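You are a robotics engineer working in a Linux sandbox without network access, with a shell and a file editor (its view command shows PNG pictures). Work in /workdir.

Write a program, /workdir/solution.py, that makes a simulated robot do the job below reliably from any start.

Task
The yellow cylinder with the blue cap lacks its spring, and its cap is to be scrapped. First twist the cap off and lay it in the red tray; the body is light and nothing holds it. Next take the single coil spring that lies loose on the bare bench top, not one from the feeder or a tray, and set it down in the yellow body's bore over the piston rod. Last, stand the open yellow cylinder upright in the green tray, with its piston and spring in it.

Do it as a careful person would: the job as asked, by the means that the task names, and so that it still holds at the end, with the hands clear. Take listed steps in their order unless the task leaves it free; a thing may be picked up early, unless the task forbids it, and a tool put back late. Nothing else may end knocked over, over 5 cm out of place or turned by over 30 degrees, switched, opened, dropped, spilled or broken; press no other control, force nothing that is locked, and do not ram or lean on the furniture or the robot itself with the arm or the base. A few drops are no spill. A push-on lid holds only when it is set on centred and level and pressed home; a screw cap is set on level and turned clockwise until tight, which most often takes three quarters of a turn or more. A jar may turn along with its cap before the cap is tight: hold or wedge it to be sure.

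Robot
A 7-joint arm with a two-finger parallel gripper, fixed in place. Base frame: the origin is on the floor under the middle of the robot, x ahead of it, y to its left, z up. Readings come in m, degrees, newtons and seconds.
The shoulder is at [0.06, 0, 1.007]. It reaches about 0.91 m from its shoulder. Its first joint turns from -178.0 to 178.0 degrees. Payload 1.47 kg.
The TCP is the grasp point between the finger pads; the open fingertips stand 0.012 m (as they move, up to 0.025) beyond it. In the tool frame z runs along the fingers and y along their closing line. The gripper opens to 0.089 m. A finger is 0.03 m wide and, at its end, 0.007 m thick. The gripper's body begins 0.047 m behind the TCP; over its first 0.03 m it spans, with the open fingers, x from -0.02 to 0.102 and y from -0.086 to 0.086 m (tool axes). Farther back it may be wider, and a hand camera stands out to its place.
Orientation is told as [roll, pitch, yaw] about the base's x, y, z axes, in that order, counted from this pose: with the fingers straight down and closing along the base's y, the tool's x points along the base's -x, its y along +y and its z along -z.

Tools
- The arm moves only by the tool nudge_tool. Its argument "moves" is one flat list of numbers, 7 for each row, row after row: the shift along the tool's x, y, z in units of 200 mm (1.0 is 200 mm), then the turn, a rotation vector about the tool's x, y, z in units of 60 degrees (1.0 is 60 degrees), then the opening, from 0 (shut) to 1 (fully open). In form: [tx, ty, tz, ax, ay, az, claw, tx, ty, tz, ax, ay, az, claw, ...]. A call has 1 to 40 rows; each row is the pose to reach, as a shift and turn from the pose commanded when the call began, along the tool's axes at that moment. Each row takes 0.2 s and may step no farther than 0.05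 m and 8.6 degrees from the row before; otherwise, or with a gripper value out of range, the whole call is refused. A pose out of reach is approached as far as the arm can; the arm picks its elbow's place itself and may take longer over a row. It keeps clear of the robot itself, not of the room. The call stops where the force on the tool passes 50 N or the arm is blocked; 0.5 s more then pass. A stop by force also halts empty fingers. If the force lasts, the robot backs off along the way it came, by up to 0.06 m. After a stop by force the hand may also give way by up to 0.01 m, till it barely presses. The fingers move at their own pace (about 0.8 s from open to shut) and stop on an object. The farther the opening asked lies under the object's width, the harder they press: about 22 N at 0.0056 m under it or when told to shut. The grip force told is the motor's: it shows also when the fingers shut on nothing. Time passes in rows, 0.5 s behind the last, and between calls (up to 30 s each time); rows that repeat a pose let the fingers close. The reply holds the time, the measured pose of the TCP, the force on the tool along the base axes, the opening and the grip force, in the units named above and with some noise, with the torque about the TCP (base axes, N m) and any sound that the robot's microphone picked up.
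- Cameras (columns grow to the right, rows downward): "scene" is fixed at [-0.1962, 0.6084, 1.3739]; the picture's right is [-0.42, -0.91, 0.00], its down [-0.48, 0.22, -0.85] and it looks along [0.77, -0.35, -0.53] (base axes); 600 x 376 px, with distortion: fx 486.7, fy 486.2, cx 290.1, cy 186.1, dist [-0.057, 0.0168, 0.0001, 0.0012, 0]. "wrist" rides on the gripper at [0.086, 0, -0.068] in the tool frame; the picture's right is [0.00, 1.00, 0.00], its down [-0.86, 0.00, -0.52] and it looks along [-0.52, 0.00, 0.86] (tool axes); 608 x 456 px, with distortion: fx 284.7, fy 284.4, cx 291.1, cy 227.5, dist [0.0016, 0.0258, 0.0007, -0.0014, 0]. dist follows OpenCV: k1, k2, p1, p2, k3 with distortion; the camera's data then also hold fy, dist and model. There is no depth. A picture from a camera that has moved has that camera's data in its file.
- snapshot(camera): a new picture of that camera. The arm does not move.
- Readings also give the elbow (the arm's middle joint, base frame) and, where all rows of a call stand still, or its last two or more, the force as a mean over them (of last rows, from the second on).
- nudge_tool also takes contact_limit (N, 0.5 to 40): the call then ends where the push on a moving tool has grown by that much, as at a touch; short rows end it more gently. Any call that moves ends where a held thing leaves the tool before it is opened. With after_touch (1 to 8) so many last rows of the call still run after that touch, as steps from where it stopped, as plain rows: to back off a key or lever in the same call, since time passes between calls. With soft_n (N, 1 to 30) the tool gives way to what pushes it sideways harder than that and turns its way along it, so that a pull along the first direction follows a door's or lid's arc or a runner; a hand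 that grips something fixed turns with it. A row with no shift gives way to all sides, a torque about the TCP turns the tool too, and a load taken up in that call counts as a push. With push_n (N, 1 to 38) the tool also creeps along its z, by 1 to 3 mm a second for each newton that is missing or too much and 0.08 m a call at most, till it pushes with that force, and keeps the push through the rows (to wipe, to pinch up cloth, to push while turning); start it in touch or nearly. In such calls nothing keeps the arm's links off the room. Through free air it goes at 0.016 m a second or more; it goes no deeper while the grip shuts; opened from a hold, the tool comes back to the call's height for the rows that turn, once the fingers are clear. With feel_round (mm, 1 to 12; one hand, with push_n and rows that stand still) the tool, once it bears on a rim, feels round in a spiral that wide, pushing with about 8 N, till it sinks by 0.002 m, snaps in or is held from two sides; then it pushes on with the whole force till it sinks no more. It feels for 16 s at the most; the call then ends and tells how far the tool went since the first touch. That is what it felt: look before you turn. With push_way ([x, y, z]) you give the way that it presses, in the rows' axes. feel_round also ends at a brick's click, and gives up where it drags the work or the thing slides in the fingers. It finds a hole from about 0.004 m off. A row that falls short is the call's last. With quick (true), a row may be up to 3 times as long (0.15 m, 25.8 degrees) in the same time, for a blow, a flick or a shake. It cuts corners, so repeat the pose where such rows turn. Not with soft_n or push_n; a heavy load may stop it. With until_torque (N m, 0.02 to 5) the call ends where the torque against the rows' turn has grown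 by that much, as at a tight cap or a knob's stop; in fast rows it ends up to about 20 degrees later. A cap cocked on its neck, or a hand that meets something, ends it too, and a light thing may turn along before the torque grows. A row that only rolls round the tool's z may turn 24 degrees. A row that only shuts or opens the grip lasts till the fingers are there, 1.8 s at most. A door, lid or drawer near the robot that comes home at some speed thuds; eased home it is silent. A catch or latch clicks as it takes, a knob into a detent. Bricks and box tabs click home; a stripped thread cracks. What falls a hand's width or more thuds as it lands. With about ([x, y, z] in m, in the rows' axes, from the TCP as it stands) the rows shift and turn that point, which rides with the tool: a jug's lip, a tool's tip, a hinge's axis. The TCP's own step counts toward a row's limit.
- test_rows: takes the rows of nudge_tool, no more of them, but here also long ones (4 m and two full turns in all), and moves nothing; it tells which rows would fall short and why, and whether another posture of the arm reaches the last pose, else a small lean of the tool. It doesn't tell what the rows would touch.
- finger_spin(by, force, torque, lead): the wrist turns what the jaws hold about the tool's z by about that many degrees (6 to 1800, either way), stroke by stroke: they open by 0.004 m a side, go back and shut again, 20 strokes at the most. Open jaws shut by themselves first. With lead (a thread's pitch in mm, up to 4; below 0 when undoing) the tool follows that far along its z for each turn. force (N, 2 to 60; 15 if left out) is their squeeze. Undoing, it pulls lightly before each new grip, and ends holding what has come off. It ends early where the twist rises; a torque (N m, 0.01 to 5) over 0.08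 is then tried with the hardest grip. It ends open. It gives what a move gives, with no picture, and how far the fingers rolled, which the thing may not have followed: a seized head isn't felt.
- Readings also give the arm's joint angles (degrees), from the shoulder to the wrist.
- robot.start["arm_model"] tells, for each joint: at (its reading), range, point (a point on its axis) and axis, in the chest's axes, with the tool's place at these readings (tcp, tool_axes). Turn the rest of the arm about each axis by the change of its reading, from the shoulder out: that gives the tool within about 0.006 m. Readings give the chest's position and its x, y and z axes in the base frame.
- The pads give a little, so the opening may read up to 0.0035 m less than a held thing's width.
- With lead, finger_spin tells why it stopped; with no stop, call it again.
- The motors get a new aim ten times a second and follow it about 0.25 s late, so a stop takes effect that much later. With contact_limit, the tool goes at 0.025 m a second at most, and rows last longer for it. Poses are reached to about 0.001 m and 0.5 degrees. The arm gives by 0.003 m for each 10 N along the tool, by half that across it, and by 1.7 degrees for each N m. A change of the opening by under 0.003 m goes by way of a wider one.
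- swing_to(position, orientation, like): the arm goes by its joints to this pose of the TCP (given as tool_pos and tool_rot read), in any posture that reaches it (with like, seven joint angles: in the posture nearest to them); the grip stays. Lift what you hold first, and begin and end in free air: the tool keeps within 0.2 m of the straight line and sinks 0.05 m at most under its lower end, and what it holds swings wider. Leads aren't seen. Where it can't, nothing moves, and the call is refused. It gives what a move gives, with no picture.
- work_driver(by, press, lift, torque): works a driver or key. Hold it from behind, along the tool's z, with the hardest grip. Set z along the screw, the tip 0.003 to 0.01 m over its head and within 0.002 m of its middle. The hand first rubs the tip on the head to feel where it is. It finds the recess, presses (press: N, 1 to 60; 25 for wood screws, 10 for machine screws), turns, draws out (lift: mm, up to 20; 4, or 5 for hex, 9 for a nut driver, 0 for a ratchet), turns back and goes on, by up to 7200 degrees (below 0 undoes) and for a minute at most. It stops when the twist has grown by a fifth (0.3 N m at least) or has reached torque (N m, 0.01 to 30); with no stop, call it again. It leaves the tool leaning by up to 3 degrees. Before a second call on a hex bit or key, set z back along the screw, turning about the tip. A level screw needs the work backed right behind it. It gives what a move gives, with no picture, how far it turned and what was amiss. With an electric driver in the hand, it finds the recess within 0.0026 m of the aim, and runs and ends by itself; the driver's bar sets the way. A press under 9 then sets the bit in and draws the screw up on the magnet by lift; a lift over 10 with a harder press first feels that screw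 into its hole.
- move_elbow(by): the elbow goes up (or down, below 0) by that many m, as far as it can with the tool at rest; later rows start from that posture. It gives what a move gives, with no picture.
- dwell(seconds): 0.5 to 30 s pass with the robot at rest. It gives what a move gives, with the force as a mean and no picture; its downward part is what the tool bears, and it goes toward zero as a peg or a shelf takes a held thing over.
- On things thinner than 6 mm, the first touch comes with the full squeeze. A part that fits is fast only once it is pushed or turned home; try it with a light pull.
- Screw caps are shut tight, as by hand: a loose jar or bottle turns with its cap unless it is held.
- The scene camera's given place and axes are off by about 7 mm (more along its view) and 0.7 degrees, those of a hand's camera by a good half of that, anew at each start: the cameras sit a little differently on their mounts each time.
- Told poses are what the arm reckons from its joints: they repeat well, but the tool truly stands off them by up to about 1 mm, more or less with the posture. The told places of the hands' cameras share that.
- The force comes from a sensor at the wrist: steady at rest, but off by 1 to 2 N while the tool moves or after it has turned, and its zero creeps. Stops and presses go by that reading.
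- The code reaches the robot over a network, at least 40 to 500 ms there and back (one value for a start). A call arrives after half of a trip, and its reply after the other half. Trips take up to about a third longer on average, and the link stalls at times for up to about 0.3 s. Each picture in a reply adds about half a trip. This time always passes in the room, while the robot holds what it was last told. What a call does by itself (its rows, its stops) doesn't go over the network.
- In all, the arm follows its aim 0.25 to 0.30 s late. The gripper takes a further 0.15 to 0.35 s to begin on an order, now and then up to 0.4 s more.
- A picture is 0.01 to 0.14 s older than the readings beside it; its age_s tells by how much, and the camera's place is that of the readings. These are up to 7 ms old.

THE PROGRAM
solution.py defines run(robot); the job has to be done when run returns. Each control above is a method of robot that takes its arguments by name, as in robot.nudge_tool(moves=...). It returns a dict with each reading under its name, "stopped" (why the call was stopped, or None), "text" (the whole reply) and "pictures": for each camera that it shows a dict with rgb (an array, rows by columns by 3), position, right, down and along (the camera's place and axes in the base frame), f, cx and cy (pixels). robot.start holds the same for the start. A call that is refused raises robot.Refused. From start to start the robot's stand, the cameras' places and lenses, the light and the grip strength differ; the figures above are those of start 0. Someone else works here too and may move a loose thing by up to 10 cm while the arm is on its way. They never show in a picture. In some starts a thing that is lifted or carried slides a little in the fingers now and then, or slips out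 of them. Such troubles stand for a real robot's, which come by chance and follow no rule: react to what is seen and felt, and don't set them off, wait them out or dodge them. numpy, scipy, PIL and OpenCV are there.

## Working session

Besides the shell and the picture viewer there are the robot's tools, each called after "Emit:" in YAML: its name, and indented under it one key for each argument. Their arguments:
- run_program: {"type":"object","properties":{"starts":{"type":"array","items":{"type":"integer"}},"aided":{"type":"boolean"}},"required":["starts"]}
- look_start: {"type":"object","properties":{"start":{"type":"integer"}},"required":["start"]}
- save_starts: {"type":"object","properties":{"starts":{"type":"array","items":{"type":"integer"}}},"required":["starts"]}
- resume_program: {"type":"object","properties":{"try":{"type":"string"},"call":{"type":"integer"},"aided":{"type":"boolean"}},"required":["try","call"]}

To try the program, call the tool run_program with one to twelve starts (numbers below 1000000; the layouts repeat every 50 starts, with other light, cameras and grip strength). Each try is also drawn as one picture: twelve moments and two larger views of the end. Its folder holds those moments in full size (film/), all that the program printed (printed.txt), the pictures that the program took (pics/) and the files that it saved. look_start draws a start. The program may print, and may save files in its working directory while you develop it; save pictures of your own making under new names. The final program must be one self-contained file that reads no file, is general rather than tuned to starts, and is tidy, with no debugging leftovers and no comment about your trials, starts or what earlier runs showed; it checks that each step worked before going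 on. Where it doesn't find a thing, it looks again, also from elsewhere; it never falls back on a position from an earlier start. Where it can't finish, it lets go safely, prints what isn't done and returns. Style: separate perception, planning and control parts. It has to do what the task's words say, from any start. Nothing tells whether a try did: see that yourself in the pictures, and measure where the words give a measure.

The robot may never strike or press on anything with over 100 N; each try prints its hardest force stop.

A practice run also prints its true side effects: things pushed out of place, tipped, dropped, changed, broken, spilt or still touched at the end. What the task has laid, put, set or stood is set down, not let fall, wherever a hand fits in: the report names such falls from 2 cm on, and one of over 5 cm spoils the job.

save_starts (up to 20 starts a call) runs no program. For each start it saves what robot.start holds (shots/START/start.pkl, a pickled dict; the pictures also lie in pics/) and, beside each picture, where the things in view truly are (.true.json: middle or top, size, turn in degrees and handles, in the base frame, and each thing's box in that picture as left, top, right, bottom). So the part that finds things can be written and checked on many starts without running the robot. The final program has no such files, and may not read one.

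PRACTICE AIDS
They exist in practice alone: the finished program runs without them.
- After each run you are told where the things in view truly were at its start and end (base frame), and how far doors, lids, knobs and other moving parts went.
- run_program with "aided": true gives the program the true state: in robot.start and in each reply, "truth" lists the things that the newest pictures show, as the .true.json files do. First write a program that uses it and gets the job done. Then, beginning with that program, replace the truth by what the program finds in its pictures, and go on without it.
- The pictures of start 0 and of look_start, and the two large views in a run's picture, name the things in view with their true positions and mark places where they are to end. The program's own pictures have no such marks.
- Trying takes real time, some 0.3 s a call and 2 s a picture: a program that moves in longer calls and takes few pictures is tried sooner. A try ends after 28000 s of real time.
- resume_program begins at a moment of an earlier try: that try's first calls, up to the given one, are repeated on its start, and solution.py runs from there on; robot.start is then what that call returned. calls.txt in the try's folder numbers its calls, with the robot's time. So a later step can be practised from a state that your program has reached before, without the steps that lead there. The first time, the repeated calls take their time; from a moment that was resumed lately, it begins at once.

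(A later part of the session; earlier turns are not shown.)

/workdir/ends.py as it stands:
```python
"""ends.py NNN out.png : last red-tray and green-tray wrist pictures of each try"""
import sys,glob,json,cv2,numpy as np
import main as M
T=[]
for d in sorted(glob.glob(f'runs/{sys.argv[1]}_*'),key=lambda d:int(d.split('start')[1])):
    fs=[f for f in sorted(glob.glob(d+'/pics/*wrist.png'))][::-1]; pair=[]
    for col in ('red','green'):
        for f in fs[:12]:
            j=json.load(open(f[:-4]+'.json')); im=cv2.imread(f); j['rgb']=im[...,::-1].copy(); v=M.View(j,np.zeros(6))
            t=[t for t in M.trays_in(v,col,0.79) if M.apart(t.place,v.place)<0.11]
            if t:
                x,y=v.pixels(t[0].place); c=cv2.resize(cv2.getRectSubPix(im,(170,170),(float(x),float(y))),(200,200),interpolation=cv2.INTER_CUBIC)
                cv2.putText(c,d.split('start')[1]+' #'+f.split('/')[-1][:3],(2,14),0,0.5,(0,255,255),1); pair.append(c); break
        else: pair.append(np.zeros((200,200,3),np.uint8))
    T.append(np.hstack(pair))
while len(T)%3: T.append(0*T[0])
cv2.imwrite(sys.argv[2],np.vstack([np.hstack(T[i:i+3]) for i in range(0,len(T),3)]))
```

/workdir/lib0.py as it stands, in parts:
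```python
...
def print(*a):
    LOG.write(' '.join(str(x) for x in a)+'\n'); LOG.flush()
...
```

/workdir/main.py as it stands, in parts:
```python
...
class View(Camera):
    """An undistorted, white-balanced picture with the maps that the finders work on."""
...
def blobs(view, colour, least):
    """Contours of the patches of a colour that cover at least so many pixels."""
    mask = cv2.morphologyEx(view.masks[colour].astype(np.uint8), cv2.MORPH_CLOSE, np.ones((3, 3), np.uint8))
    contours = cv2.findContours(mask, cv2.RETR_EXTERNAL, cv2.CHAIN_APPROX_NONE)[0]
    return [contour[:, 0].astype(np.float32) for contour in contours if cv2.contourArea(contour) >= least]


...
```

View /workdir/v/ends031.png

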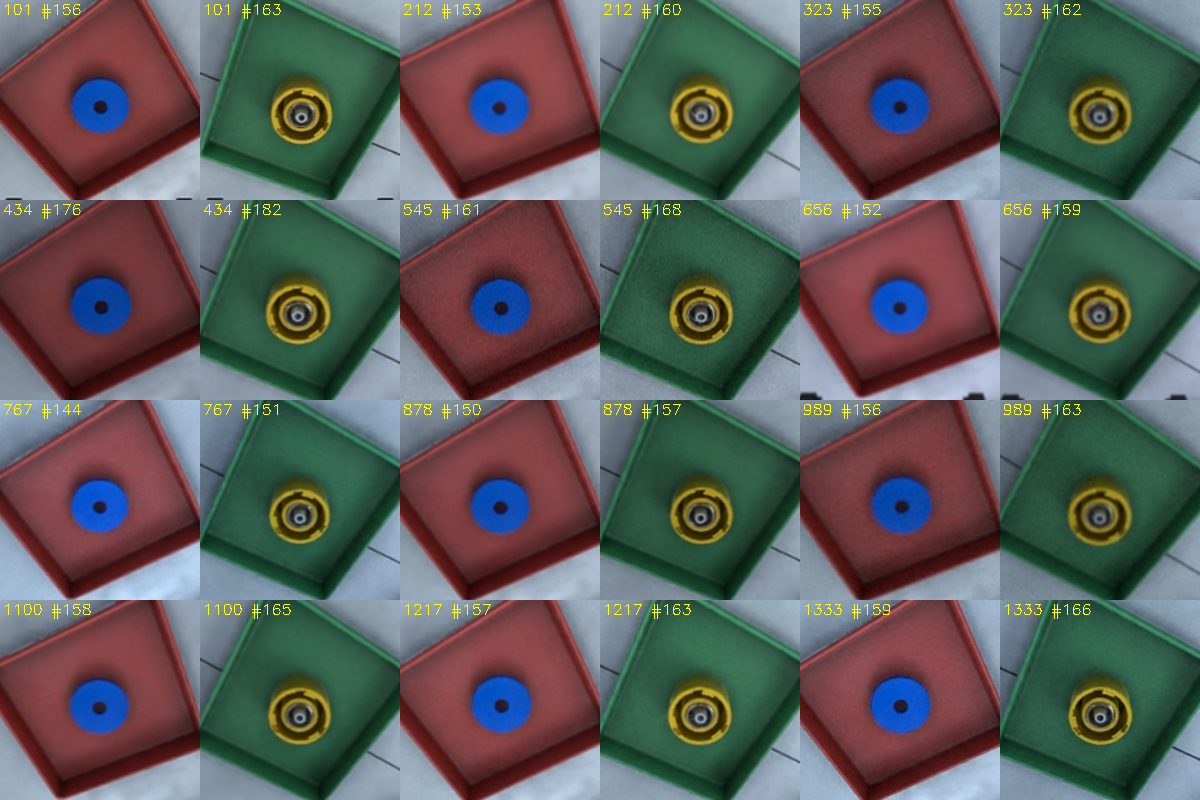

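Emit:
run_program:
  starts: [2002,2119,2204,2325,2437,2508,2649,2710,2841,2913,3030,3146]
  aided: false

```text
start 2002: the program ran to its end; ended at 161 s after 137 calls; force stops 0; side effects: none; picture: runs/032_start2002/film.png
truly, at the start (base frame, m): finished narrow-bore cylinder middle [0.452, 0.481, 0.802], turned -45.0 degrees; coil spring middle [0.481, 0.396, 0.798], turned -45.0 degrees; yellow finished cylinder bore top [0.452, 0.481, 0.793], turned -75.0 degrees; good tray top [0.594, 0.34, 0.793], turned -45.0 degrees; parts tray middle [0.594, 0.34, 0.802], turned -45.0 degrees
truly, at the end (base frame, m): finished narrow-bore cylinder middle [0.594, 0.339, 0.806], turned -56.0 degrees; coil spring middle [0.594, 0.339, 0.809], turned -55.0 degrees; yellow finished cylinder bore top [0.594, 0.339, 0.797], turned -86.0 degrees; good tray top [0.594, 0.34, 0.793], turned -45.0 degrees; narrow piston middle [0.594, 0.339, 0.808], turned -86.0 degrees; parts tray middle [0.594, 0.34, 0.802], turned -45.0 degrees; cap feed button middle [0.767, 0.421, 0.84], slid to -0.0 (shut 0.0, open 0.004); spring feed button middle [0.804, 0.384, 0.84], slid to -0.0 (shut 0.0, open 0.004); test button middle [0.841, 0.348, 0.84], slid to -0.0 (shut 0.0, open 0.004); belt switch middle [0.812, 0.466, 0.849], turned to 0.0 degrees (shut -50.0, open 50.0); air valve middle [0.857, 0.42, 0.849], turned to 90.0 degrees (shut 0.0, open 90.0); reset button middle [0.877, 0.311, 0.84], slid to -0.0 (shut 0.0, open 0.004); main switch middle [0.902, 0.375, 0.849], turned to 90.0 degrees (shut 0.0, open 90.0); emergency stop middle [0.955, 0.315, 0.862], slid to 0.0 (shut 0.0, open 0.008); cylinder cap middle [0.346, 0.589, 0.799], turned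 97.0 degrees; parts tray middle [0.346, 0.587, 0.802], turned -45.0 degrees
truly, parts that move: cap feed button slides from 0 (shut) to 4 (open) mm: -0 at the start, -0 to -0 on the way, -0 at the end; belt switch turns from -50 (shut) to 50 (open) degrees: 0 at the start, 0 to 0 on the way, 0 at the end; spring feed button slides from 0 (shut) to 4 (open) mm: -0 at the start, -0 to -0 on the way, -0 at the end; air valve turns from 0 (shut) to 90 (open) degrees: 90 at the start, 90 to 90 on the way, 90 at the end; test button slides from 0 (shut) to 4 (open) mm: -0 at the start, -0 to -0 on the way, -0 at the end; spring shuttle slides from 0 (shut) to 69 (open) mm: 0 at the start, 0 to 0 on the way, 0 at the end; reset button slides from 0 (shut) to 4 (open) mm: -0 at the start, -0 to -0 on the way, -0 at the end; main switch turns from 0 (shut) to 90 (open) degrees: 90 at the start, 90 to 90 on the way, 90 at the end
Done: the cap in the red tray; the spring in the bore; the cylinder upright in the green tray.

start 2119: the program ran to its end; ended at 187 s after 134 calls; force stops 0; side effects: none; picture: runs/032_start2119/film.png
truly, at the start (base frame, m): finished narrow-bore cylinder middle [0.523, 0.41, 0.802], turned -45.0 degrees; coil spring middle [0.551, 0.325, 0.798], turned -45.0 degrees; yellow finished cylinder bore top [0.523, 0.41, 0.793], turned -75.0 degrees; good tray top [0.665, 0.269, 0.793], turned -45.0 degrees; cylinder cap middle [0.523, 0.41, 0.814], turned -45.0 degrees; parts tray middle [0.665, 0.269, 0.802], turned -45.0 degrees
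truly, at the end (base frame, m): finished narrow-bore cylinder middle [0.664, 0.268, 0.806], turned -54.0 degrees; coil spring middle [0.665, 0.268, 0.809], turned -55.0 degrees; yellow finished cylinder bore top [0.664, 0.268, 0.797], turned -84.0 degrees; good tray top [0.665, 0.269, 0.793], turned -45.0 degrees; narrow piston middle [0.665, 0.268, 0.808], turned -85.0 degrees; parts tray middle [0.665, 0.269, 0.802], turned -45.0 degrees; cap feed button middle [0.838, 0.35, 0.84], slid to -0.0 (shut 0.0, open 0.004); spring feed button middle [0.875, 0.314, 0.84], slid to -0.0 (shut 0.0, open 0.004); test button middle [0.911, 0.277, 0.84], slid to -0.0 (shut 0.0, open 0.004); belt switch middle [0.882, 0.395, 0.849], turned to 0.0 degrees (shut -50.0, open 50.0); air valve middle [0.928, 0.35, 0.849], turned to 90.0 degrees (shut 0.0, open 90.0); reset button middle [0.948, 0.24, 0.84], slid to -0.0 (shut 0.0, open 0.004); cylinder cap middle [0.417, 0.517, 0.799], turned 100.0 degrees; parts tray middle [0.417, 0.516, 0.802], turned -45.0 degrees; tester guard lid middle [1.056, 0.392, 0.849], turned to -0.0 degrees (shut 0.0, open 100.0); wide-bore cylinder body middle [1.06, 0.138, 0.806], turned -45.0 degrees
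truly, parts that move: cap feed button slides from 0 (shut) to 4 (open) mm: -0 at the start, -0 to -0 on the way, -0 at the end; spring feed button slides from 0 (shut) to 4 (open) mm: -0 at the start, -0 to -0 on the way, -0 at the end; air valve turns from 0 (shut) to 90 (open) degrees: 90 at the start, 90 to 90 on the way, 90 at the end; test button slides from 0 (shut) to 4 (open) mm: -0 at the start, -0 to -0 on the way, -0 at the end; belt switch turns from -50 (shut) to 50 (open) degrees: 0 at the start, 0 to 0 on the way, 0 at the end; main switch turns from 0 (shut) to 90 (open) degrees: 90 at the start, 90 to 90 on the way, 90 at the end; spring shuttle slides from 0 (shut) to 69 (open) mm: 0 at the start, 0 to 0 on the way, 0 at the end; reset button slides from 0 (shut) to 4 (open) mm: -0 at the start, -0 to -0 on the way, -0 at the end
Done: the cap in the red tray; the spring in the bore; the cylinder upright in the green tray.

start 2204: the program ran to its end; ended at 160 s after 140 calls; force stops 0; side effects: none; picture: runs/032_start2204/film.png
truly, at the start (base frame, m): finished narrow-bore cylinder middle [0.452, 0.41, 0.802], turned -45.0 degrees; coil spring middle [0.481, 0.325, 0.798], turned -45.0 degrees; yellow finished cylinder bore top [0.452, 0.41, 0.793], turned -75.0 degrees; good tray top [0.594, 0.269, 0.793], turned -45.0 degrees; parts tray middle [0.346, 0.516, 0.802], turned -45.0 degrees; cylinder cap middle [0.452, 0.41, 0.814], turned -45.0 degrees
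truly, at the end (base frame, m): finished narrow-bore cylinder middle [0.594, 0.267, 0.806], turned -40.0 degrees; coil spring middle [0.595, 0.267, 0.809], turned -39.0 degrees; yellow finished cylinder bore top [0.594, 0.267, 0.797], turned -70.0 degrees; good tray top [0.594, 0.269, 0.793], turned -45.0 degrees; narrow piston middle [0.594, 0.268, 0.808], turned -70.0 degrees; parts tray middle [0.594, 0.269, 0.802], turned -45.0 degrees; cap feed button middle [0.767, 0.35, 0.84], slid to -0.0 (shut 0.0, open 0.004); spring feed button middle [0.804, 0.314, 0.84], slid to -0.0 (shut 0.0, open 0.004); test button middle [0.841, 0.277, 0.84], slid to -0.0 (shut 0.0, open 0.004); belt switch middle [0.812, 0.395, 0.849], turned to 0.0 degrees (shut -50.0, open 50.0); air valve middle [0.857, 0.35, 0.849], turned to 90.0 degrees (shut 0.0, open 90.0); reset button middle [0.877, 0.24, 0.84], slid to -0.0 (shut 0.0, open 0.004); emergency stop middle [0.955, 0.244, 0.862], slid to 0.0 (shut 0.0, open 0.008); cylinder cap middle [0.347, 0.517, 0.799], turned 115.0 degrees; parts tray middle [0.346, 0.516, 0.802], turned -45.0 degrees; tester guard lid middle [0.985, 0.392, 0.849], turned to -0.0 degrees (shut 0.0, open 100.0)
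truly, parts that move: cap feed button slides from 0 (shut) to 4 (open) mm: -0 at the start, -0 to -0 on the way, -0 at the end; belt switch turns from -50 (shut) to 50 (open) degrees: 0 at the start, 0 to 0 on the way, 0 at the end; spring feed button slides from 0 (shut) to 4 (open) mm: -0 at the start, -0 to -0 on the way, -0 at the end; test button slides from 0 (shut) to 4 (open) mm: -0 at the start, -0 to -0 on the way, -0 at the end; air valve turns from 0 (shut) to 90 (open) degrees: 90 at the start, 90 to 90 on the way, 90 at the end; spring shuttle slides from 0 (shut) to 69 (open) mm: 0 at the start, 0 to 0 on the way, 0 at the end; main switch turns from 0 (shut) to 90 (open) degrees: 90 at the start, 90 to 90 on the way, 90 at the end; reset button slides from 0 (shut) to 4 (open) mm: -0 at the start, -0 to -0 on the way, -0 at the end
Done: the cap in the red tray; the spring in the bore; the cylinder upright in the green tray.

start 2325: the program ran to its end; ended at 196 s after 136 calls; force stops 0; side effects: none; picture: runs/032_start2325/film.png
truly, at the start (base frame, m): finished narrow-bore cylinder middle [0.523, 0.41, 0.802], turned -45.0 degrees; coil spring middle [0.551, 0.325, 0.798], turned -45.0 degrees; yellow finished cylinder bore top [0.523, 0.41, 0.793], turned -75.0 degrees; good tray top [0.665, 0.269, 0.793], turned -45.0 degrees; cylinder cap middle [0.523, 0.41, 0.814], turned -45.0 degrees; parts tray middle [0.665, 0.269, 0.802], turned -45.0 degrees; parts tray middle [0.417, 0.516, 0.802], turned -45.0 degrees
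truly, at the end (base frame, m): finished narrow-bore cylinder middle [0.665, 0.269, 0.806], turned -55.0 degrees; coil spring middle [0.665, 0.269, 0.809], turned -77.0 degrees; yellow finished cylinder bore top [0.665, 0.269, 0.797], turned -85.0 degrees; good tray top [0.665, 0.269, 0.793], turned -45.0 degrees; narrow piston middle [0.665, 0.269, 0.808], turned -85.0 degrees; parts tray middle [0.665, 0.269, 0.802], turned -45.0 degrees; cap feed button middle [0.838, 0.35, 0.84], slid to -0.0 (shut 0.0, open 0.004); spring feed button middle [0.875, 0.314, 0.84], slid to -0.0 (shut 0.0, open 0.004); test button middle [0.911, 0.277, 0.84], slid to -0.0 (shut 0.0, open 0.004); belt switch middle [0.882, 0.395, 0.849], turned to 0.0 degrees (shut -50.0, open 50.0); air valve middle [0.928, 0.35, 0.849], turned to 90.0 degrees (shut 0.0, open 90.0); reset button middle [0.948, 0.24, 0.84], slid to -0.0 (shut 0.0, open 0.004); main switch middle [0.973, 0.304, 0.849], turned to 90.0 degrees (shut 0.0, open 90.0); emergency stop middle [1.026, 0.244, 0.862], slid to 0.0 (shut 0.0, open 0.008); cylinder cap middle [0.417, 0.517, 0.799], turned 101.0 degrees; parts tray middle [0.417, 0.516, 0.802], turned -45.0 degrees
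truly, parts that move: cap feed button slides from 0 (shut) to 4 (open) mm: -0 at the start, -0 to -0 on the way, -0 at the end; belt switch turns from -50 (shut) to 50 (open) degrees: 0 at the start, 0 to 0 on the way, 0 at the end; spring feed button slides from 0 (shut) to 4 (open) mm: -0 at the start, -0 to -0 on the way, -0 at the end; air valve turns from 0 (shut) to 90 (open) degrees: 90 at the start, 90 to 90 on the way, 90 at the end; test button slides from 0 (shut) to 4 (open) mm: -0 at the start, -0 to -0 on the way, -0 at the end; spring shuttle slides from 0 (shut) to 69 (open) mm: 0 at the start, 0 to 0 on the way, 0 at the end; reset button slides from 0 (shut) to 4 (open) mm: -0 at the start, -0 to -0 on the way, -0 at the end; main switch turns from 0 (shut) to 90 (open) degrees: 90 at the start, 90 to 90 on the way, 90 at the end
Done: the cap in the red tray; the spring in the bore; the cylinder upright in the green tray.

start 2437: the program ran to its end; ended at 233 s after 139 calls; force stops 0; side effects: none; picture: runs/032_start2437/film.png
truly, at the start (base frame, m): finished narrow-bore cylinder middle [0.452, 0.41, 0.802], turned -45.0 degrees; coil spring middle [0.481, 0.325, 0.798], turned -45.0 degrees; yellow finished cylinder bore top [0.452, 0.41, 0.793], turned -75.0 degrees; good tray top [0.594, 0.269, 0.793], turned -45.0 degrees; parts tray middle [0.346, 0.516, 0.802], turned -45.0 degrees; cylinder cap middle [0.452, 0.41, 0.814], turned -45.0 degrees
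truly, at the end (base frame, m): finished narrow-bore cylinder middle [0.595, 0.269, 0.806], turned -40.0 degrees; coil spring middle [0.595, 0.269, 0.809], turned -39.0 degrees; yellow finished cylinder bore top [0.595, 0.269, 0.797], turned -70.0 degrees; good tray top [0.594, 0.269, 0.793], turned -45.0 degrees; narrow piston middle [0.595, 0.269, 0.808], turned -71.0 degrees; parts tray middle [0.594, 0.269, 0.802], turned -45.0 degrees; cap feed button middle [0.767, 0.35, 0.84], slid to -0.0 (shut 0.0, open 0.004); spring feed button middle [0.804, 0.314, 0.84], slid to -0.0 (shut 0.0, open 0.004); test button middle [0.841, 0.277, 0.84], slid to -0.0 (shut 0.0, open 0.004); belt switch middle [0.812, 0.395, 0.849], turned to 0.0 degrees (shut -50.0, open 50.0); air valve middle [0.857, 0.35, 0.849], turned to 90.0 degrees (shut 0.0, open 90.0); reset button middle [0.877, 0.24, 0.84], slid to -0.0 (shut 0.0, open 0.004); emergency stop middle [0.955, 0.244, 0.862], slid to 0.0 (shut 0.0, open 0.008); cylinder cap middle [0.346, 0.517, 0.799], turned 115.0 degrees; parts tray middle [0.346, 0.516, 0.802], turned -45.0 degrees; tester guard lid middle [0.985, 0.392, 0.849], turned to -0.0 degrees (shut 0.0, open 100.0)
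truly, parts that move: cap feed button slides from 0 (shut) to 4 (open) mm: -0 at the start, -0 to -0 on the way, -0 at the end; belt switch turns from -50 (shut) to 50 (open) degrees: 0 at the start, 0 to 0 on the way, 0 at the end; spring feed button slides from 0 (shut) to 4 (open) mm: -0 at the start, -0 to -0 on the way, -0 at the end; air valve turns from 0 (shut) to 90 (open) degrees: 90 at the start, 90 to 90 on the way, 90 at the end; test button slides from 0 (shut) to 4 (open) mm: -0 at the start, -0 to -0 on the way, -0 at the end; spring shuttle slides from 0 (shut) to 69 (open) mm: 0 at the start, 0 to 0 on the way, 0 at the end; reset button slides from 0 (shut) to 4 (open) mm: -0 at the start, -0 to -0 on the way, -0 at the end; main switch turns from 0 (shut) to 90 (open) degrees: 90 at the start, 90 to 90 on the way, 90 at the end
Done: the cap in the red tray; the spring in the bore; the cylinder upright in the green tray.

start 2508: the program ran to its end; ended at 163 s after 141 calls; force stops 0; side effects: none; picture: runs/032_start2508/film.png
truly, at the start (base frame, m): finished narrow-bore cylinder middle [0.452, 0.481, 0.802], turned -45.0 degrees; coil spring middle [0.481, 0.396, 0.798], turned -45.0 degrees; yellow finished cylinder bore top [0.452, 0.481, 0.793], turned -75.0 degrees; good tray top [0.594, 0.34, 0.793], turned -45.0 degrees; cylinder cap middle [0.452, 0.481, 0.814], turned -45.0 degrees; parts tray middle [0.346, 0.587, 0.802], turned -45.0 degrees
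truly, at the end (base frame, m): finished narrow-bore cylinder middle [0.593, 0.34, 0.806], turned -39.0 degrees; coil spring middle [0.593, 0.34, 0.809], turned -39.0 degrees; yellow finished cylinder bore top [0.593, 0.34, 0.797], turned -69.0 degrees; good tray top [0.594, 0.34, 0.793], turned -45.0 degrees; narrow piston middle [0.593, 0.34, 0.808], turned -69.0 degrees; parts tray middle [0.594, 0.34, 0.802], turned -45.0 degrees; cap feed button middle [0.767, 0.421, 0.84], slid to -0.0 (shut 0.0, open 0.004); spring feed button middle [0.804, 0.384, 0.84], slid to -0.0 (shut 0.0, open 0.004); test button middle [0.841, 0.348, 0.84], slid to -0.0 (shut 0.0, open 0.004); belt switch middle [0.812, 0.466, 0.849], turned to 0.0 degrees (shut -50.0, open 50.0); air valve middle [0.857, 0.42, 0.849], turned to 90.0 degrees (shut 0.0, open 90.0); reset button middle [0.877, 0.311, 0.84], slid to -0.0 (shut 0.0, open 0.004); main switch middle [0.902, 0.375, 0.849], turned to 90.0 degrees (shut 0.0, open 90.0); emergency stop middle [0.955, 0.315, 0.862], slid to 0.0 (shut 0.0, open 0.008); cylinder cap middle [0.346, 0.588, 0.799], turned 114.0 degrees; parts tray middle [0.346, 0.587, 0.802], turned -45.0 degrees
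truly, parts that move: cap feed button slides from 0 (shut) to 4 (open) mm: -0 at the start, -0 to -0 on the way, -0 at the end; belt switch turns from -50 (shut) to 50 (open) degrees: 0 at the start, 0 to 0 on the way, 0 at the end; spring feed button slides from 0 (shut) to 4 (open) mm: -0 at the start, -0 to -0 on the way, -0 at the end; air valve turns from 0 (shut) to 90 (open) degrees: 90 at the start, 90 to 90 on the way, 90 at the end; test button slides from 0 (shut) to 4 (open) mm: -0 at the start, -0 to -0 on the way, -0 at the end; reset button slides from 0 (shut) to 4 (open) mm: -0 at the start, -0 to -0 on the way, -0 at the end; main switch turns from 0 (shut) to 90 (open) degrees: 90 at the start, 90 to 90 on the way, 90 at the end; spring shuttle slides from 0 (shut) to 69 (open) mm: 0 at the start, 0 to 0 on the way, 0 at the end
Done: the cap in the red tray; the spring in the bore; the cylinder upright in the green tray.

start 2649: the program ran to its end; ended at 199 s after 134 calls; force stops 0; side effects: none; picture: runs/032_start2649/film.png
truly, at the start (base frame, m): finished narrow-bore cylinder middle [0.488, 0.446, 0.802], turned -45.0 degrees; coil spring middle [0.516, 0.361, 0.798], turned -45.0 degrees; yellow finished cylinder bore top [0.488, 0.446, 0.793], turned -75.0 degrees; good tray top [0.629, 0.304, 0.793], turned -45.0 degrees; parts tray middle [0.629, 0.304, 0.802], turned -45.0 degrees; cylinder cap middle [0.488, 0.446, 0.814], turned -45.0 degrees
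truly, at the end (base frame, m): finished narrow-bore cylinder middle [0.629, 0.305, 0.806], turned -55.0 degrees; coil spring middle [0.63, 0.305, 0.809], turned -54.0 degrees; yellow finished cylinder bore top [0.629, 0.305, 0.797], turned -85.0 degrees; good tray top [0.629, 0.304, 0.793], turned -45.0 degrees; narrow piston middle [0.629, 0.305, 0.808], turned -85.0 degrees; parts tray middle [0.629, 0.304, 0.802], turned -45.0 degrees; cap feed button middle [0.802, 0.386, 0.84], slid to -0.0 (shut 0.0, open 0.004); spring feed button middle [0.839, 0.349, 0.84], slid to -0.0 (shut 0.0, open 0.004); test button middle [0.876, 0.312, 0.84], slid to -0.0 (shut 0.0, open 0.004); belt switch middle [0.847, 0.43, 0.849], turned to 0.0 degrees (shut -50.0, open 50.0); air valve middle [0.892, 0.385, 0.849], turned to 90.0 degrees (shut 0.0, open 90.0); reset button middle [0.913, 0.275, 0.84], slid to -0.0 (shut 0.0, open 0.004); main switch middle [0.937, 0.34, 0.849], turned to 90.0 degrees (shut 0.0, open 90.0); emergency stop middle [0.991, 0.28, 0.862], slid to 0.0 (shut 0.0, open 0.008); cylinder cap middle [0.382, 0.554, 0.799], turned 97.0 degrees; parts tray middle [0.382, 0.552, 0.802], turned -45.0 degrees
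truly, parts that move: cap feed button slides from 0 (shut) to 4 (open) mm: -0 at the start, -0 to -0 on the way, -0 at the end; belt switch turns from -50 (shut) to 50 (open) degrees: 0 at the start, 0 to 0 on the way, 0 at the end; spring feed button slides from 0 (shut) to 4 (open) mm: -0 at the start, -0 to -0 on the way, -0 at the end; air valve turns from 0 (shut) to 90 (open) degrees: 90 at the start, 90 to 90 on the way, 90 at the end; test button slides from 0 (shut) to 4 (open) mm: -0 at the start, -0 to -0 on the way, -0 at the end; spring shuttle slides from 0 (shut) to 69 (open) mm: 0 at the start, 0 to 0 on the way, 0 at the end; reset button slides from 0 (shut) to 4 (open) mm: -0 at the start, -0 to -0 on the way, -0 at the end; main switch turns from 0 (shut) to 90 (open) degrees: 90 at the start, 90 to 90 on the way, 90 at the end
Done: the cap in the red tray; the spring in the bore; the cylinder upright in the green tray.

start 2710: the program ran to its end; ended at 167 s after 136 calls; force stops 0; side effects: none; picture: runs/032_start2710/film.png
truly, at the start (base frame, m): finished narrow-bore cylinder middle [0.452, 0.41, 0.802], turned -45.0 degrees; coil spring middle [0.481, 0.325, 0.798], turned -45.0 degrees; yellow finished cylinder bore top [0.452, 0.41, 0.793], turned -75.0 degrees; good tray top [0.594, 0.269, 0.793], turned -45.0 degrees; parts tray middle [0.594, 0.269, 0.802], turned -45.0 degrees
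truly, at the end (base frame, m): finished narrow-bore cylinder middle [0.595, 0.269, 0.806], turned -56.0 degrees; coil spring middle [0.595, 0.269, 0.809], turned -52.0 degrees; yellow finished cylinder bore top [0.595, 0.269, 0.797], turned -86.0 degrees; good tray top [0.594, 0.269, 0.793], turned -45.0 degrees; narrow piston middle [0.595, 0.269, 0.808], turned -86.0 degrees; parts tray middle [0.594, 0.269, 0.802], turned -45.0 degrees; cap feed button middle [0.767, 0.35, 0.84], slid to -0.0 (shut 0.0, open 0.004); test button middle [0.841, 0.277, 0.84], slid to -0.0 (shut 0.0, open 0.004); belt switch middle [0.812, 0.395, 0.849], turned to 0.0 degrees (shut -50.0, open 50.0); air valve middle [0.857, 0.35, 0.849], turned to 90.0 degrees (shut 0.0, open 90.0); reset button middle [0.877, 0.24, 0.84], slid to -0.0 (shut 0.0, open 0.004); emergency stop middle [0.955, 0.244, 0.862], slid to 0.0 (shut 0.0, open 0.008); cylinder cap middle [0.346, 0.518, 0.799], turned 99.0 degrees; parts tray middle [0.346, 0.516, 0.802], turned -45.0 degrees; tester guard lid middle [0.985, 0.392, 0.849], turned to -0.0 degrees (shut 0.0, open 100.0); wide-bore cylinder body middle [0.989, 0.138, 0.806], turned -45.0 degrees
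truly, parts that move: cap feed button slides from 0 (shut) to 4 (open) mm: -0 at the start, -0 to -0 on the way, -0 at the end; belt switch turns from -50 (shut) to 50 (open) degrees: 0 at the start, 0 to 0 on the way, 0 at the end; spring feed button slides from 0 (shut) to 4 (open) mm: -0 at the start, -0 to -0 on the way, -0 at the end; air valve turns from 0 (shut) to 90 (open) degrees: 90 at the start, 90 to 90 on the way, 90 at the end; test button slides from 0 (shut) to 4 (open) mm: -0 at the start, -0 to -0 on the way, -0 at the end; spring shuttle slides from 0 (shut) to 69 (open) mm: 0 at the start, 0 to 0 on the way, 0 at the end; main switch turns from 0 (shut) to 90 (open) degrees: 90 at the start, 90 to 90 on the way, 90 at the end; reset button slides from 0 (shut) to 4 (open) mm: -0 at the start, -0 to -0 on the way, -0 at the end
Done: the cap in the red tray; the spring in the bore; the cylinder upright in the green tray.

start 2841: the program ran to its end; ended at 170 s after 142 calls; force stops 0; side effects: none; picture: runs/032_start2841/film.png
truly, at the start (base frame, m): finished narrow-bore cylinder middle [0.453, 0.41, 0.802], turned -45.0 degrees; coil spring middle [0.481, 0.325, 0.798], turned -45.0 degrees; yellow finished cylinder bore top [0.453, 0.41, 0.793], turned -75.0 degrees; good tray top [0.594, 0.269, 0.793], turned -45.0 degrees; cylinder cap middle [0.453, 0.41, 0.814], turned -45.0 degrees; narrow piston middle [0.453, 0.41, 0.804], turned -75.0 degrees; parts tray middle [0.594, 0.269, 0.802], turned -45.0 degrees; parts tray middle [0.346, 0.516, 0.802], turned -45.0 degrees; cap feed button middle [0.767, 0.35, 0.84], slid to -0.0 (shut 0.0, open 0.004); spring feed button middle [0.804, 0.313, 0.84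], slid to -0.0 (shut 0.0, open 0.004); belt switch middle [0.812, 0.395, 0.849], turned to 0.0 degrees (shut -50.0, open 50.0); test button middle [0.841, 0.276, 0.84], slid to -0.0 (shut 0.0, open 0.004)
truly, at the end (base frame, m): finished narrow-bore cylinder middle [0.595, 0.267, 0.806], turned -58.0 degrees; coil spring middle [0.595, 0.267, 0.809], turned -75.0 degrees; yellow finished cylinder bore top [0.595, 0.267, 0.797], turned -88.0 degrees; good tray top [0.594, 0.269, 0.793], turned -45.0 degrees; narrow piston middle [0.595, 0.267, 0.808], turned -88.0 degrees; parts tray middle [0.594, 0.269, 0.802], turned -45.0 degrees; cap feed button middle [0.767, 0.35, 0.84], slid to -0.0 (shut 0.0, open 0.004); spring feed button middle [0.804, 0.313, 0.84], slid to -0.0 (shut 0.0, open 0.004); test button middle [0.841, 0.276, 0.84], slid to -0.0 (shut 0.0, open 0.004); belt switch middle [0.812, 0.395, 0.849], turned to 0.0 degrees (shut -50.0, open 50.0); air valve middle [0.857, 0.349, 0.849], turned to 90.0 degrees (shut 0.0, open 90.0); reset button middle [0.878, 0.24, 0.84], slid to -0.0 (shut 0.0, open 0.004); emergency stop middle [0.955, 0.244, 0.862], slid to 0.0 (shut 0.0, open 0.008); parts tray middle [0.346, 0.516, 0.802], turned -45.0 degrees; tester guard lid middle [0.985, 0.391, 0.849], turned to -0.0 degrees (shut 0.0, open 100.0); wide-bore cylinder body middle [0.989, 0.138, 0.806], turned -45.0 degrees
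truly, parts that move: cap feed button slides from 0 (shut) to 4 (open) mm: -0 at the start, -0 to -0 on the way, -0 at the end; spring feed button slides from 0 (shut) to 4 (open) mm: -0 at the start, -0 to -0 on the way, -0 at the end; belt switch turns from -50 (shut) to 50 (open) degrees: 0 at the start, 0 to 0 on the way, 0 at the end; test button slides from 0 (shut) to 4 (open) mm: -0 at the start, -0 to -0 on the way, -0 at the end; air valve turns from 0 (shut) to 90 (open) degrees: 90 at the start, 90 to 90 on the way, 90 at the end; spring shuttle slides from 0 (shut) to 69 (open) mm: 0 at the start, 0 to 0 on the way, 0 at the end; reset button slides from 0 (shut) to 4 (open) mm: -0 at the start, -0 to -0 on the way, -0 at the end; main switch turns from 0 (shut) to 90 (open) degrees: 90 at the start, 90 to 90 on the way, 90 at the end
Done: the cap in the red tray; the spring in the bore; the cylinder upright in the green tray.

start 2913: the program ran to its end; ended at 173 s after 140 calls; force stops 0; side effects: none; picture: runs/032_start2913/film.png
truly, at the start (base frame, m): finished narrow-bore cylinder middle [0.523, 0.41, 0.802], turned -45.0 degrees; coil spring middle [0.551, 0.325, 0.798], turned -45.0 degrees; yellow finished cylinder bore top [0.523, 0.41, 0.793], turned -75.0 degrees; good tray top [0.665, 0.269, 0.793], turned -45.0 degrees
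truly, at the end (base frame, m): finished narrow-bore cylinder middle [0.665, 0.269, 0.806], turned -57.0 degrees; coil spring middle [0.666, 0.269, 0.809], turned -35.0 degrees; yellow finished cylinder bore top [0.665, 0.269, 0.797], turned -87.0 degrees; good tray top [0.665, 0.269, 0.793], turned -45.0 degrees; narrow piston middle [0.665, 0.269, 0.808], turned -86.0 degrees; parts tray middle [0.665, 0.269, 0.802], turned -45.0 degrees; cap feed button middle [0.838, 0.35, 0.84], slid to -0.0 (shut 0.0, open 0.004); spring feed button middle [0.875, 0.314, 0.84], slid to -0.0 (shut 0.0, open 0.004); test button middle [0.911, 0.277, 0.84], slid to -0.0 (shut 0.0, open 0.004); belt switch middle [0.882, 0.395, 0.849], turned to 0.0 degrees (shut -50.0, open 50.0); air valve middle [0.928, 0.35, 0.849], turned to 90.0 degrees (shut 0.0, open 90.0); reset button middle [0.948, 0.24, 0.84], slid to -0.0 (shut 0.0, open 0.004); main switch middle [0.973, 0.304, 0.849], turned to 90.0 degrees (shut 0.0, open 90.0); emergency stop middle [1.026, 0.244, 0.862], slid to 0.0 (shut 0.0, open 0.008); cylinder cap middle [0.416, 0.517, 0.799], turned 96.0 degrees; parts tray middle [0.417, 0.516, 0.802], turned -45.0 degrees
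truly, parts that move: cap feed button slides from 0 (shut) to 4 (open) mm: -0 at the start, -0 to -0 on the way, -0 at the end; belt switch turns from -50 (shut) to 50 (open) degrees: 0 at the start, 0 to 0 on the way, 0 at the end; spring feed button slides from 0 (shut) to 4 (open) mm: -0 at the start, -0 to -0 on the way, -0 at the end; air valve turns from 0 (shut) to 90 (open) degrees: 90 at the start, 90 to 90 on the way, 90 at the end; test button slides from 0 (shut) to 4 (open) mm: -0 at the start, -0 to -0 on the way, -0 at the end; spring shuttle slides from 0 (shut) to 69 (open) mm: 0 at the start, 0 to 0 on the way, 0 at the end; main switch turns from 0 (shut) to 90 (open) degrees: 90 at the start, 90 to 90 on the way, 90 at the end; reset button slides from 0 (shut) to 4 (open) mm: -0 at the start, -0 to -0 on the way, -0 at the end
Done: the cap in the red tray; the spring in the bore; the cylinder upright in the green tray.

start 3030: the program ran to its end; ended at 181 s after 153 calls; force stops 0; side effects: none; picture: runs/032_start3030/film.png
truly, at the start (base frame, m): finished narrow-bore cylinder middle [0.523, 0.41, 0.802], turned -45.0 degrees; coil spring middle [0.551, 0.325, 0.798], turned -45.0 degrees; yellow finished cylinder bore top [0.523, 0.41, 0.793], turned -75.0 degrees; good tray top [0.665, 0.269, 0.793], turned -45.0 degrees
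truly, at the end (base frame, m): finished narrow-bore cylinder middle [0.666, 0.268, 0.806], turned -41.0 degrees; coil spring middle [0.666, 0.268, 0.809], turned -62.0 degrees; yellow finished cylinder bore top [0.666, 0.268, 0.797], turned -71.0 degrees; good tray top [0.665, 0.269, 0.793], turned -45.0 degrees; narrow piston middle [0.665, 0.268, 0.808], turned -71.0 degrees; parts tray middle [0.665, 0.269, 0.802], turned -45.0 degrees; cap feed button middle [0.838, 0.35, 0.84], slid to -0.0 (shut 0.0, open 0.004); belt switch middle [0.882, 0.395, 0.849], turned to 0.0 degrees (shut -50.0, open 50.0); air valve middle [0.928, 0.35, 0.849], turned to 90.0 degrees (shut 0.0, open 90.0); reset button middle [0.948, 0.24, 0.84], slid to -0.0 (shut 0.0, open 0.004); emergency stop middle [1.026, 0.244, 0.862], slid to 0.0 (shut 0.0, open 0.008); cylinder cap middle [0.417, 0.517, 0.799], turned 98.0 degrees; parts tray middle [0.417, 0.516, 0.802], turned -45.0 degrees; tester guard lid middle [1.056, 0.392, 0.849], turned to -0.0 degrees (shut 0.0, open 100.0); wide-bore cylinder body middle [1.06, 0.138, 0.806], turned -45.0 degrees
truly, parts that move: cap feed button slides from 0 (shut) to 4 (open) mm: -0 at the start, -0 to -0 on the way, -0 at the end; belt switch turns from -50 (shut) to 50 (open) degrees: 0 at the start, 0 to 0 on the way, 0 at the end; spring feed button slides from 0 (shut) to 4 (open) mm: -0 at the start, -0 to -0 on the way, -0 at the end; air valve turns from 0 (shut) to 90 (open) degrees: 90 at the start, 90 to 90 on the way, 90 at the end; test button slides from 0 (shut) to 4 (open) mm: -0 at the start, -0 to -0 on the way, -0 at the end; spring shuttle slides from 0 (shut) to 69 (open) mm: 0 at the start, 0 to 0 on the way, 0 at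 the end; main switch turns from 0 (shut) to 90 (open) degrees: 90 at the start, 90 to 90 on the way, 90 at the end; reset button slides from 0 (shut) to 4 (open) mm: -0 at the start, -0 to -0 on the way, -0 at the end
Setback: the spring has moved.
Done: the cap in the red tray; the spring in the bore; the cylinder upright in the green tray.

start 3146: the program ran to its end; ended at 168 s after 130 calls; force stops 0; side effects: none; picture: runs/032_start3146/film.png
truly, at the start (base frame, m): finished narrow-bore cylinder middle [0.452, 0.41, 0.802], turned -45.0 degrees; coil spring middle [0.481, 0.325, 0.798], turned -45.0 degrees; yellow finished cylinder bore top [0.452, 0.41, 0.793], turned -75.0 degrees; good tray top [0.594, 0.269, 0.793], turned -45.0 degrees; parts tray middle [0.346, 0.516, 0.802], turned -45.0 degrees; cylinder cap middle [0.452, 0.41, 0.814], turned -45.0 degrees
truly, at the end (base frame, m): finished narrow-bore cylinder middle [0.594, 0.269, 0.806], turned -56.0 degrees; coil spring middle [0.594, 0.269, 0.809], turned -54.0 degrees; yellow finished cylinder bore top [0.594, 0.269, 0.797], turned -86.0 degrees; good tray top [0.594, 0.269, 0.793], turned -45.0 degrees; narrow piston middle [0.594, 0.268, 0.808], turned -86.0 degrees; parts tray middle [0.594, 0.269, 0.802], turned -45.0 degrees; cap feed button middle [0.767, 0.35, 0.84], slid to -0.0 (shut 0.0, open 0.004); belt switch middle [0.812, 0.395, 0.849], turned to 0.0 degrees (shut -50.0, open 50.0); air valve middle [0.857, 0.35, 0.849], turned to 90.0 degrees (shut 0.0, open 90.0); reset button middle [0.877, 0.24, 0.84], slid to -0.0 (shut 0.0, open 0.004); emergency stop middle [0.955, 0.244, 0.862], slid to 0.0 (shut 0.0, open 0.008); cylinder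 cap middle [0.346, 0.517, 0.799], turned 99.0 degrees; parts tray middle [0.346, 0.516, 0.802], turned -45.0 degrees; tester guard lid middle [0.985, 0.392, 0.849], turned to -0.0 degrees (shut 0.0, open 100.0); wide-bore cylinder body middle [0.989, 0.138, 0.806], turned -45.0 degrees
truly, parts that move: cap feed button slides from 0 (shut) to 4 (open) mm: -0 at the start, -0 to -0 on the way, -0 at the end; belt switch turns from -50 (shut) to 50 (open) degrees: 0 at the start, 0 to 0 on the way, 0 at the end; spring feed button slides from 0 (shut) to 4 (open) mm: -0 at the start, -0 to -0 on the way, -0 at the end; air valve turns from 0 (shut) to 90 (open) degrees: 90 at the start, 90 to 90 on the way, 90 at the end; test button slides from 0 (shut) to 4 (open) mm: -0 at the start, -0 to -0 on the way, -0 at the end; spring shuttle slides from 0 (shut) to 69 (open) mm: 0 at the start, 0 to 0 on the way, 0 at the end; main switch turns from 0 (shut) to 90 (open) degrees: 90 at the start, 90 to 90 on the way, 90 at the end; reset button slides from 0 (shut) to 4 (open) mm: -0 at the start, -0 to -0 on the way, -0 at the end
Done: the cap in the red tray; the spring in the bore; the cylinder upright in the green tray.
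```

```bash
cd /workdir && python3 ends.py 032 v/ends032.png; md5sum solution.py main.py; ls runs/032_start3030; sed -n '1,3p;44,56p' runs/032_start3030/calls.txt | cut -c1-260; ls runs/032_start3030/pics | sed -n '1,12p'; cat runs/032_start3030/pics/$(ls runs/032_start3030/pics | grep json | sed -n 8p) | tr -d ' \n' | cut -c1-500
```

```text
09dd09c14b60dc9de3745b7f406a607d  solution.py
09dd09c14b60dc9de3745b7f406a607d  main.py
calls.txt
film
film.png
pics
printed.txt
solution.py
1 0.0 s snapshot
2 0.2 s snapshot
3 2.3 s swing_to
44 56.6 s nudge_tool
45 56.7 s snapshot
46 58.4 s nudge_tool
47 59.2 s nudge_tool
48 60.9 s nudge_tool
49 60.9 s snapshot
50 61.8 s nudge_tool
51 62.9 s nudge_tool
52 62.9 s snapshot
53 64.7 s nudge_tool
54 64.7 s snapshot
55 68.3 s nudge_tool
56 70.0 s nudge_tool
000_scene.json
000_scene.png
000_wrist.json
000_wrist.png
001_wrist.json
001_wrist.png
002_scene.json
002_scene.png
005_wrist.json
005_wrist.png
009_wrist.json
009_wrist.png
{"position":[0.579,0.4003,1.0329],"right":[0.7839,-0.621,-0.0021],"down":[-0.5299,-0.6707,0.519],"along":[-0.3237,-0.4057,-0.8548],"f":284.7,"cx":291.1,"cy":227.5,"fy":284.4,"dist":[0.0016,0.0258,0.0007,-0.0014,0],"model":"radial","age_s":0.098}
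```

View /workdir/v/ends032.png

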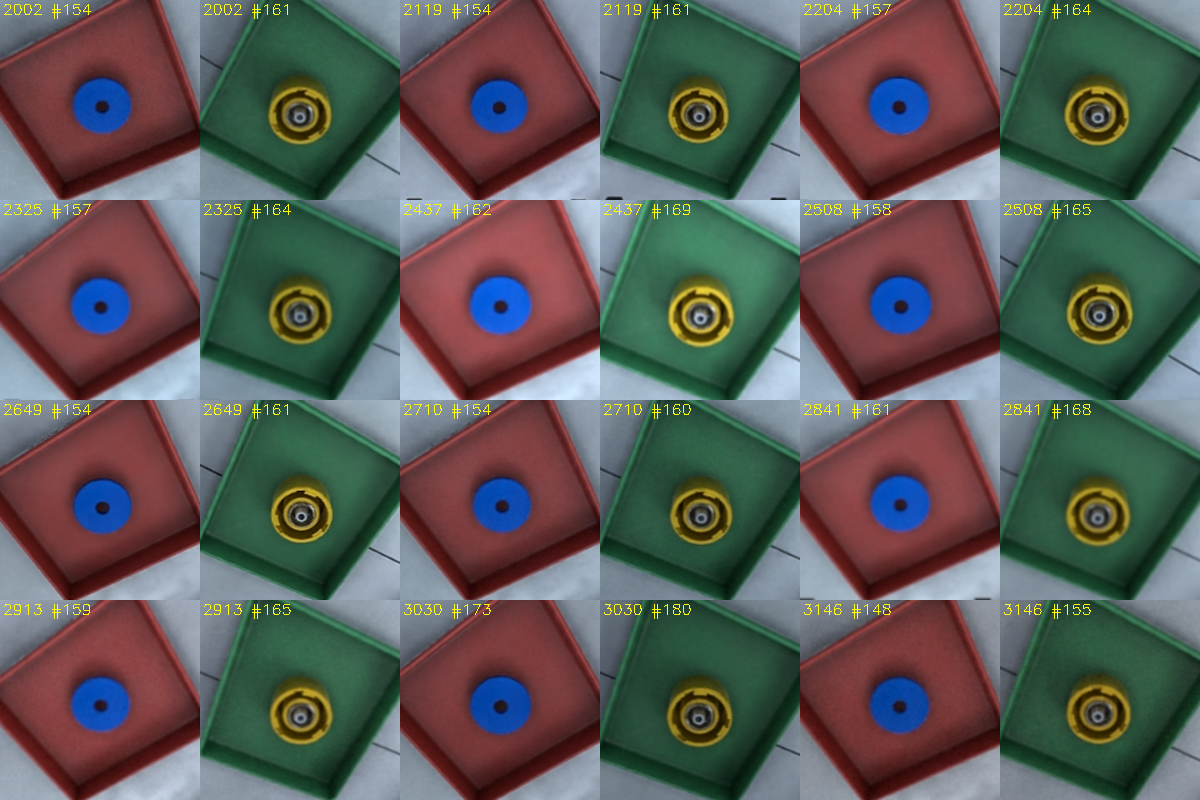

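```bash
cd /workdir && cat > slides.py <<'EOF'
import glob,json,cv2,numpy as np
import main as M
def tcp(j):
    d,a=np.array(j['down']),np.array(j['along']); x=-0.86*d-0.52*a; z=-0.52*d+0.86*a
    return np.array(j['position'])-0.086*x+0.068*z
def view(f):
    j=json.load(open(f[:-4]+'.json')); j['rgb']=cv2.imread(f)[...,::-1].copy(); return M.View(j,np.zeros(6))
rows=[]
for d in sorted(glob.glob('runs/03[12]_*'),key=lambda d:int(d.split('start')[1])):
    fs=sorted(glob.glob(d+'/pics/*wrist.png'))[1:]; P=[tcp(json.load(open(f[:-4]+'.json'))) for f in fs]
    out=d.split('start')[1]
    def held(f,col):
        v=view(f); c=np.array([291,275.]); b=[b for b in M.blobs(v,col,1500) if np.linalg.norm(b.mean(0)-c)<70]
        return max(b,key=cv2.contourArea)[:,1].min() if b else None
    cap=[i for i,p in enumerate(P) if 0.834<p[2]<0.843][0]; body=[i for i,p in enumerate(P) if 0.813<p[2]<0.822][-1]
    for name,col,i in (('cap','blue',cap),('body','yellow',body)):
        k=i
        while P[k+1][2]<0.885: k+=1
        a,b=held(fs[i],col),held(fs[k],col); out+=f'  {name} edge row {a}->{b} (tcp z {P[k][2]:.3f})'
    print(out)
    if 'moved' in open(d+'/printed.txt').read():
        i=[i for i,p in enumerate(P) if 0.823<p[2]<0.831][0]
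        rows.append(np.hstack([cv2.resize(cv2.imread(f),(304,228),interpolation=cv2.INTER_AREA) for f in fs[i-2:i+2]]))
cv2.imwrite('v/moved.png',np.vstack(rows))
EOF
python3 slides.py
```

```text
101  cap edge row 246.0->246.0 (tcp z 0.860)  body edge row 239.0->238.0 (tcp z 0.858)
212  cap edge row 257.0->257.0 (tcp z 0.859)  body edge row 251.0->249.0 (tcp z 0.858)
323  cap edge row 263.0->263.0 (tcp z 0.859)  body edge row 255.0->254.0 (tcp z 0.858)
434  cap edge row 257.0->257.0 (tcp z 0.859)  body edge row 249.0->248.0 (tcp z 0.859)
545  cap edge row 254.0->252.0 (tcp z 0.859)  body edge row 245.0->240.0 (tcp z 0.859)
656  cap edge row 243.0->242.0 (tcp z 0.860)  body edge row 234.0->233.0 (tcp z 0.858)
767  cap edge row 263.0->262.0 (tcp z 0.860)  body edge row 255.0->253.0 (tcp z 0.861)
878  cap edge row 260.0->260.0 (tcp z 0.858)  body edge row 252.0->251.0 (tcp z 0.857)
989  cap edge row 258.0->258.0 (tcp z 0.859)  body edge row 251.0->250.0 (tcp z 0.859)
1100  cap edge row 265.0->264.0 (tcp z 0.859)  body edge row 255.0->255.0 (tcp z 0.858)
1217  cap edge row 268.0->268.0 (tcp z 0.859)  body edge row 260.0->259.0 (tcp z 0.859)
1333  cap edge row 261.0->260.0 (tcp z 0.858)  body edge row 251.0->251.0 (tcp z 0.858)
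2002  cap edge row 259.0->258.0 (tcp z 0.860)  body edge row 250.0->249.0 (tcp z 0.859)Traceback (most recent call last):
  File "/workdir/slides.py", line 15, in <module>
    cap=[i for i,p in enumerate(P) if 0.834<p[2]<0.843][0]; body=[i for i,p in enumerate(P) if 0.813<p[2]<0.822][-1]
        ~~~~~~~~~~~~~~~~~~~~~~~~~~~~~~~~~~~~~~~~~~~~~~~^^^
IndexError: list index out of range
```

View /workdir/v/moved.png

```text
The path /workdir/v/moved.png does not exist. Please provide a valid path.
```

```bash
cd /workdir && python3 - <<'EOF'
import glob,json,numpy as np
def tcp(j):
    d,a=np.array(j['down']),np.array(j['along']); x=-0.86*d-0.52*a; z=-0.52*d+0.86*a
    return np.array(j['position'])-0.086*x+0.068*z
for r in ('2119','2002'):
    print(r,' '.join(f"{f.split('/')[-1][:3]}:{tcp(json.load(open(f)))[2]:.3f}" for f in sorted(glob.glob(f'runs/032_start{r}/pics/*wrist.json'))))
    print(sum('snapshot' in l for l in open(f'runs/032_start{r}/calls.txt')),'snapshots',len(glob.glob(f'runs/032_start{r}/pics/*.png')),'files')
EOF
```

```text
2119 000:1.100 001:1.100 003:1.039 007:0.942 009:0.944 012:0.944 014:0.869 017:0.870 019:0.869 022:0.931 024:0.995 026:0.932 029:0.929 031:0.874 035:0.844 047:0.943 050:0.868 053:0.834 058:0.846 062:0.854 064:0.854 066:0.854 072:0.943 075:0.942 077:0.868 080:0.942 083:0.943 086:0.943 088:0.942 091:0.867 094:0.823 099:0.831 103:0.864 109:0.853 122:0.942 124:0.868 126:0.942 129:0.943 132:0.943 134:0.867 138:0.814 143:0.853 146:0.853 152:0.943 154:0.943 156:0.943 159:0.868 161:0.942
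47 snapshots 49 files
2002 000:1.096 001:1.096 003:1.037 007:0.958 009:0.960 012:0.960 014:0.886 016:0.886 019:0.886 021:0.947 023:0.947 025:0.946 028:0.892 031:0.862 043:0.948 046:0.871 051:0.839 056:0.851 059:0.860 062:0.858 064:0.860 070:0.948 073:0.947 075:0.872 077:0.948 081:0.948 083:0.947 086:0.948 088:0.872 094:0.827 099:0.836 102:0.867 107:0.857 119:0.948 121:0.872 123:0.947 126:0.948 129:0.948 131:0.872 138:0.818 144:0.858 146:0.859 152:0.947 154:0.949 157:0.946 159:0.872 161:0.948
46 snapshots 48 files
```

```bash
cd /workdir && sed -i 's/^    out=d.split/    P=[p+[0,0,0.948-P[-1][2]] for p in P]\n    out=d.split/' slides.py && python3 slides.py
```

```text
101  cap edge row 246.0->246.0 (tcp z 0.861)  body edge row 239.0->238.0 (tcp z 0.859)
212  cap edge row 257.0->257.0 (tcp z 0.859)  body edge row 251.0->249.0 (tcp z 0.858)
323  cap edge row 263.0->263.0 (tcp z 0.860)  body edge row 255.0->254.0 (tcp z 0.859)
434  cap edge row 257.0->257.0 (tcp z 0.859)  body edge row 249.0->248.0 (tcp z 0.859)
545  cap edge row 254.0->252.0 (tcp z 0.860)  body edge row 245.0->240.0 (tcp z 0.860)
656  cap edge row 243.0->242.0 (tcp z 0.861)  body edge row 234.0->233.0 (tcp z 0.859)
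767  cap edge row 263.0->262.0 (tcp z 0.860)  body edge row 255.0->253.0 (tcp z 0.861)
878  cap edge row 260.0->260.0 (tcp z 0.859)  body edge row 252.0->251.0 (tcp z 0.857)
989  cap edge row 258.0->258.0 (tcp z 0.859)  body edge row 251.0->250.0 (tcp z 0.859)
1100  cap edge row 265.0->264.0 (tcp z 0.860)  body edge row 255.0->255.0 (tcp z 0.859)
1217  cap edge row 268.0->268.0 (tcp z 0.859)  body edge row 260.0->259.0 (tcp z 0.859)
1333  cap edge row 261.0->260.0 (tcp z 0.860)  body edge row 251.0->251.0 (tcp z 0.860)
2002  cap edge row 259.0->258.0 (tcp z 0.860)  body edge row 250.0->249.0 (tcp z 0.859)
2119  cap edge row 251.0->251.0 (tcp z 0.860)  body edge row 243.0->242.0 (tcp z 0.859)
2204  cap edge row 247.0->246.0 (tcp z 0.860)  body edge row 238.0->235.0 (tcp z 0.861)
2325  cap edge row 250.0->250.0 (tcp z 0.859)  body edge row 242.0->241.0 (tcp z 0.859)
2437  cap edge row 255.0->254.0 (tcp z 0.860)  body edge row 248.0->247.0 (tcp z 0.860)
2508  cap edge row 260.0->260.0 (tcp z 0.861)  body edge row 250.0->250.0 (tcp z 0.860)
2649  cap edge row 258.0->258.0 (tcp z 0.859)  body edge row 249.0->248.0 (tcp z 0.860)
2710  cap edge row 259.0->258.0 (tcp z 0.860)  body edge row 251.0->237.0 (tcp z 0.866)
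2841  cap edge row 249.0->250.0 (tcp z 0.859)  body edge row 245.0->238.0 (tcp z 0.858)
2913  cap edge row 259.0->259.0 (tcp z 0.859)  body edge row 252.0->244.0 (tcp z 0.862)
3030  cap edge row 260.0->259.0 (tcp z 0.861)  body edge row 253.0->252.0 (tcp z 0.860)
3146  cap edge row 254.0->254.0 (tcp z 0.859)  body edge row 246.0->245.0 (tcp z 0.858)
```

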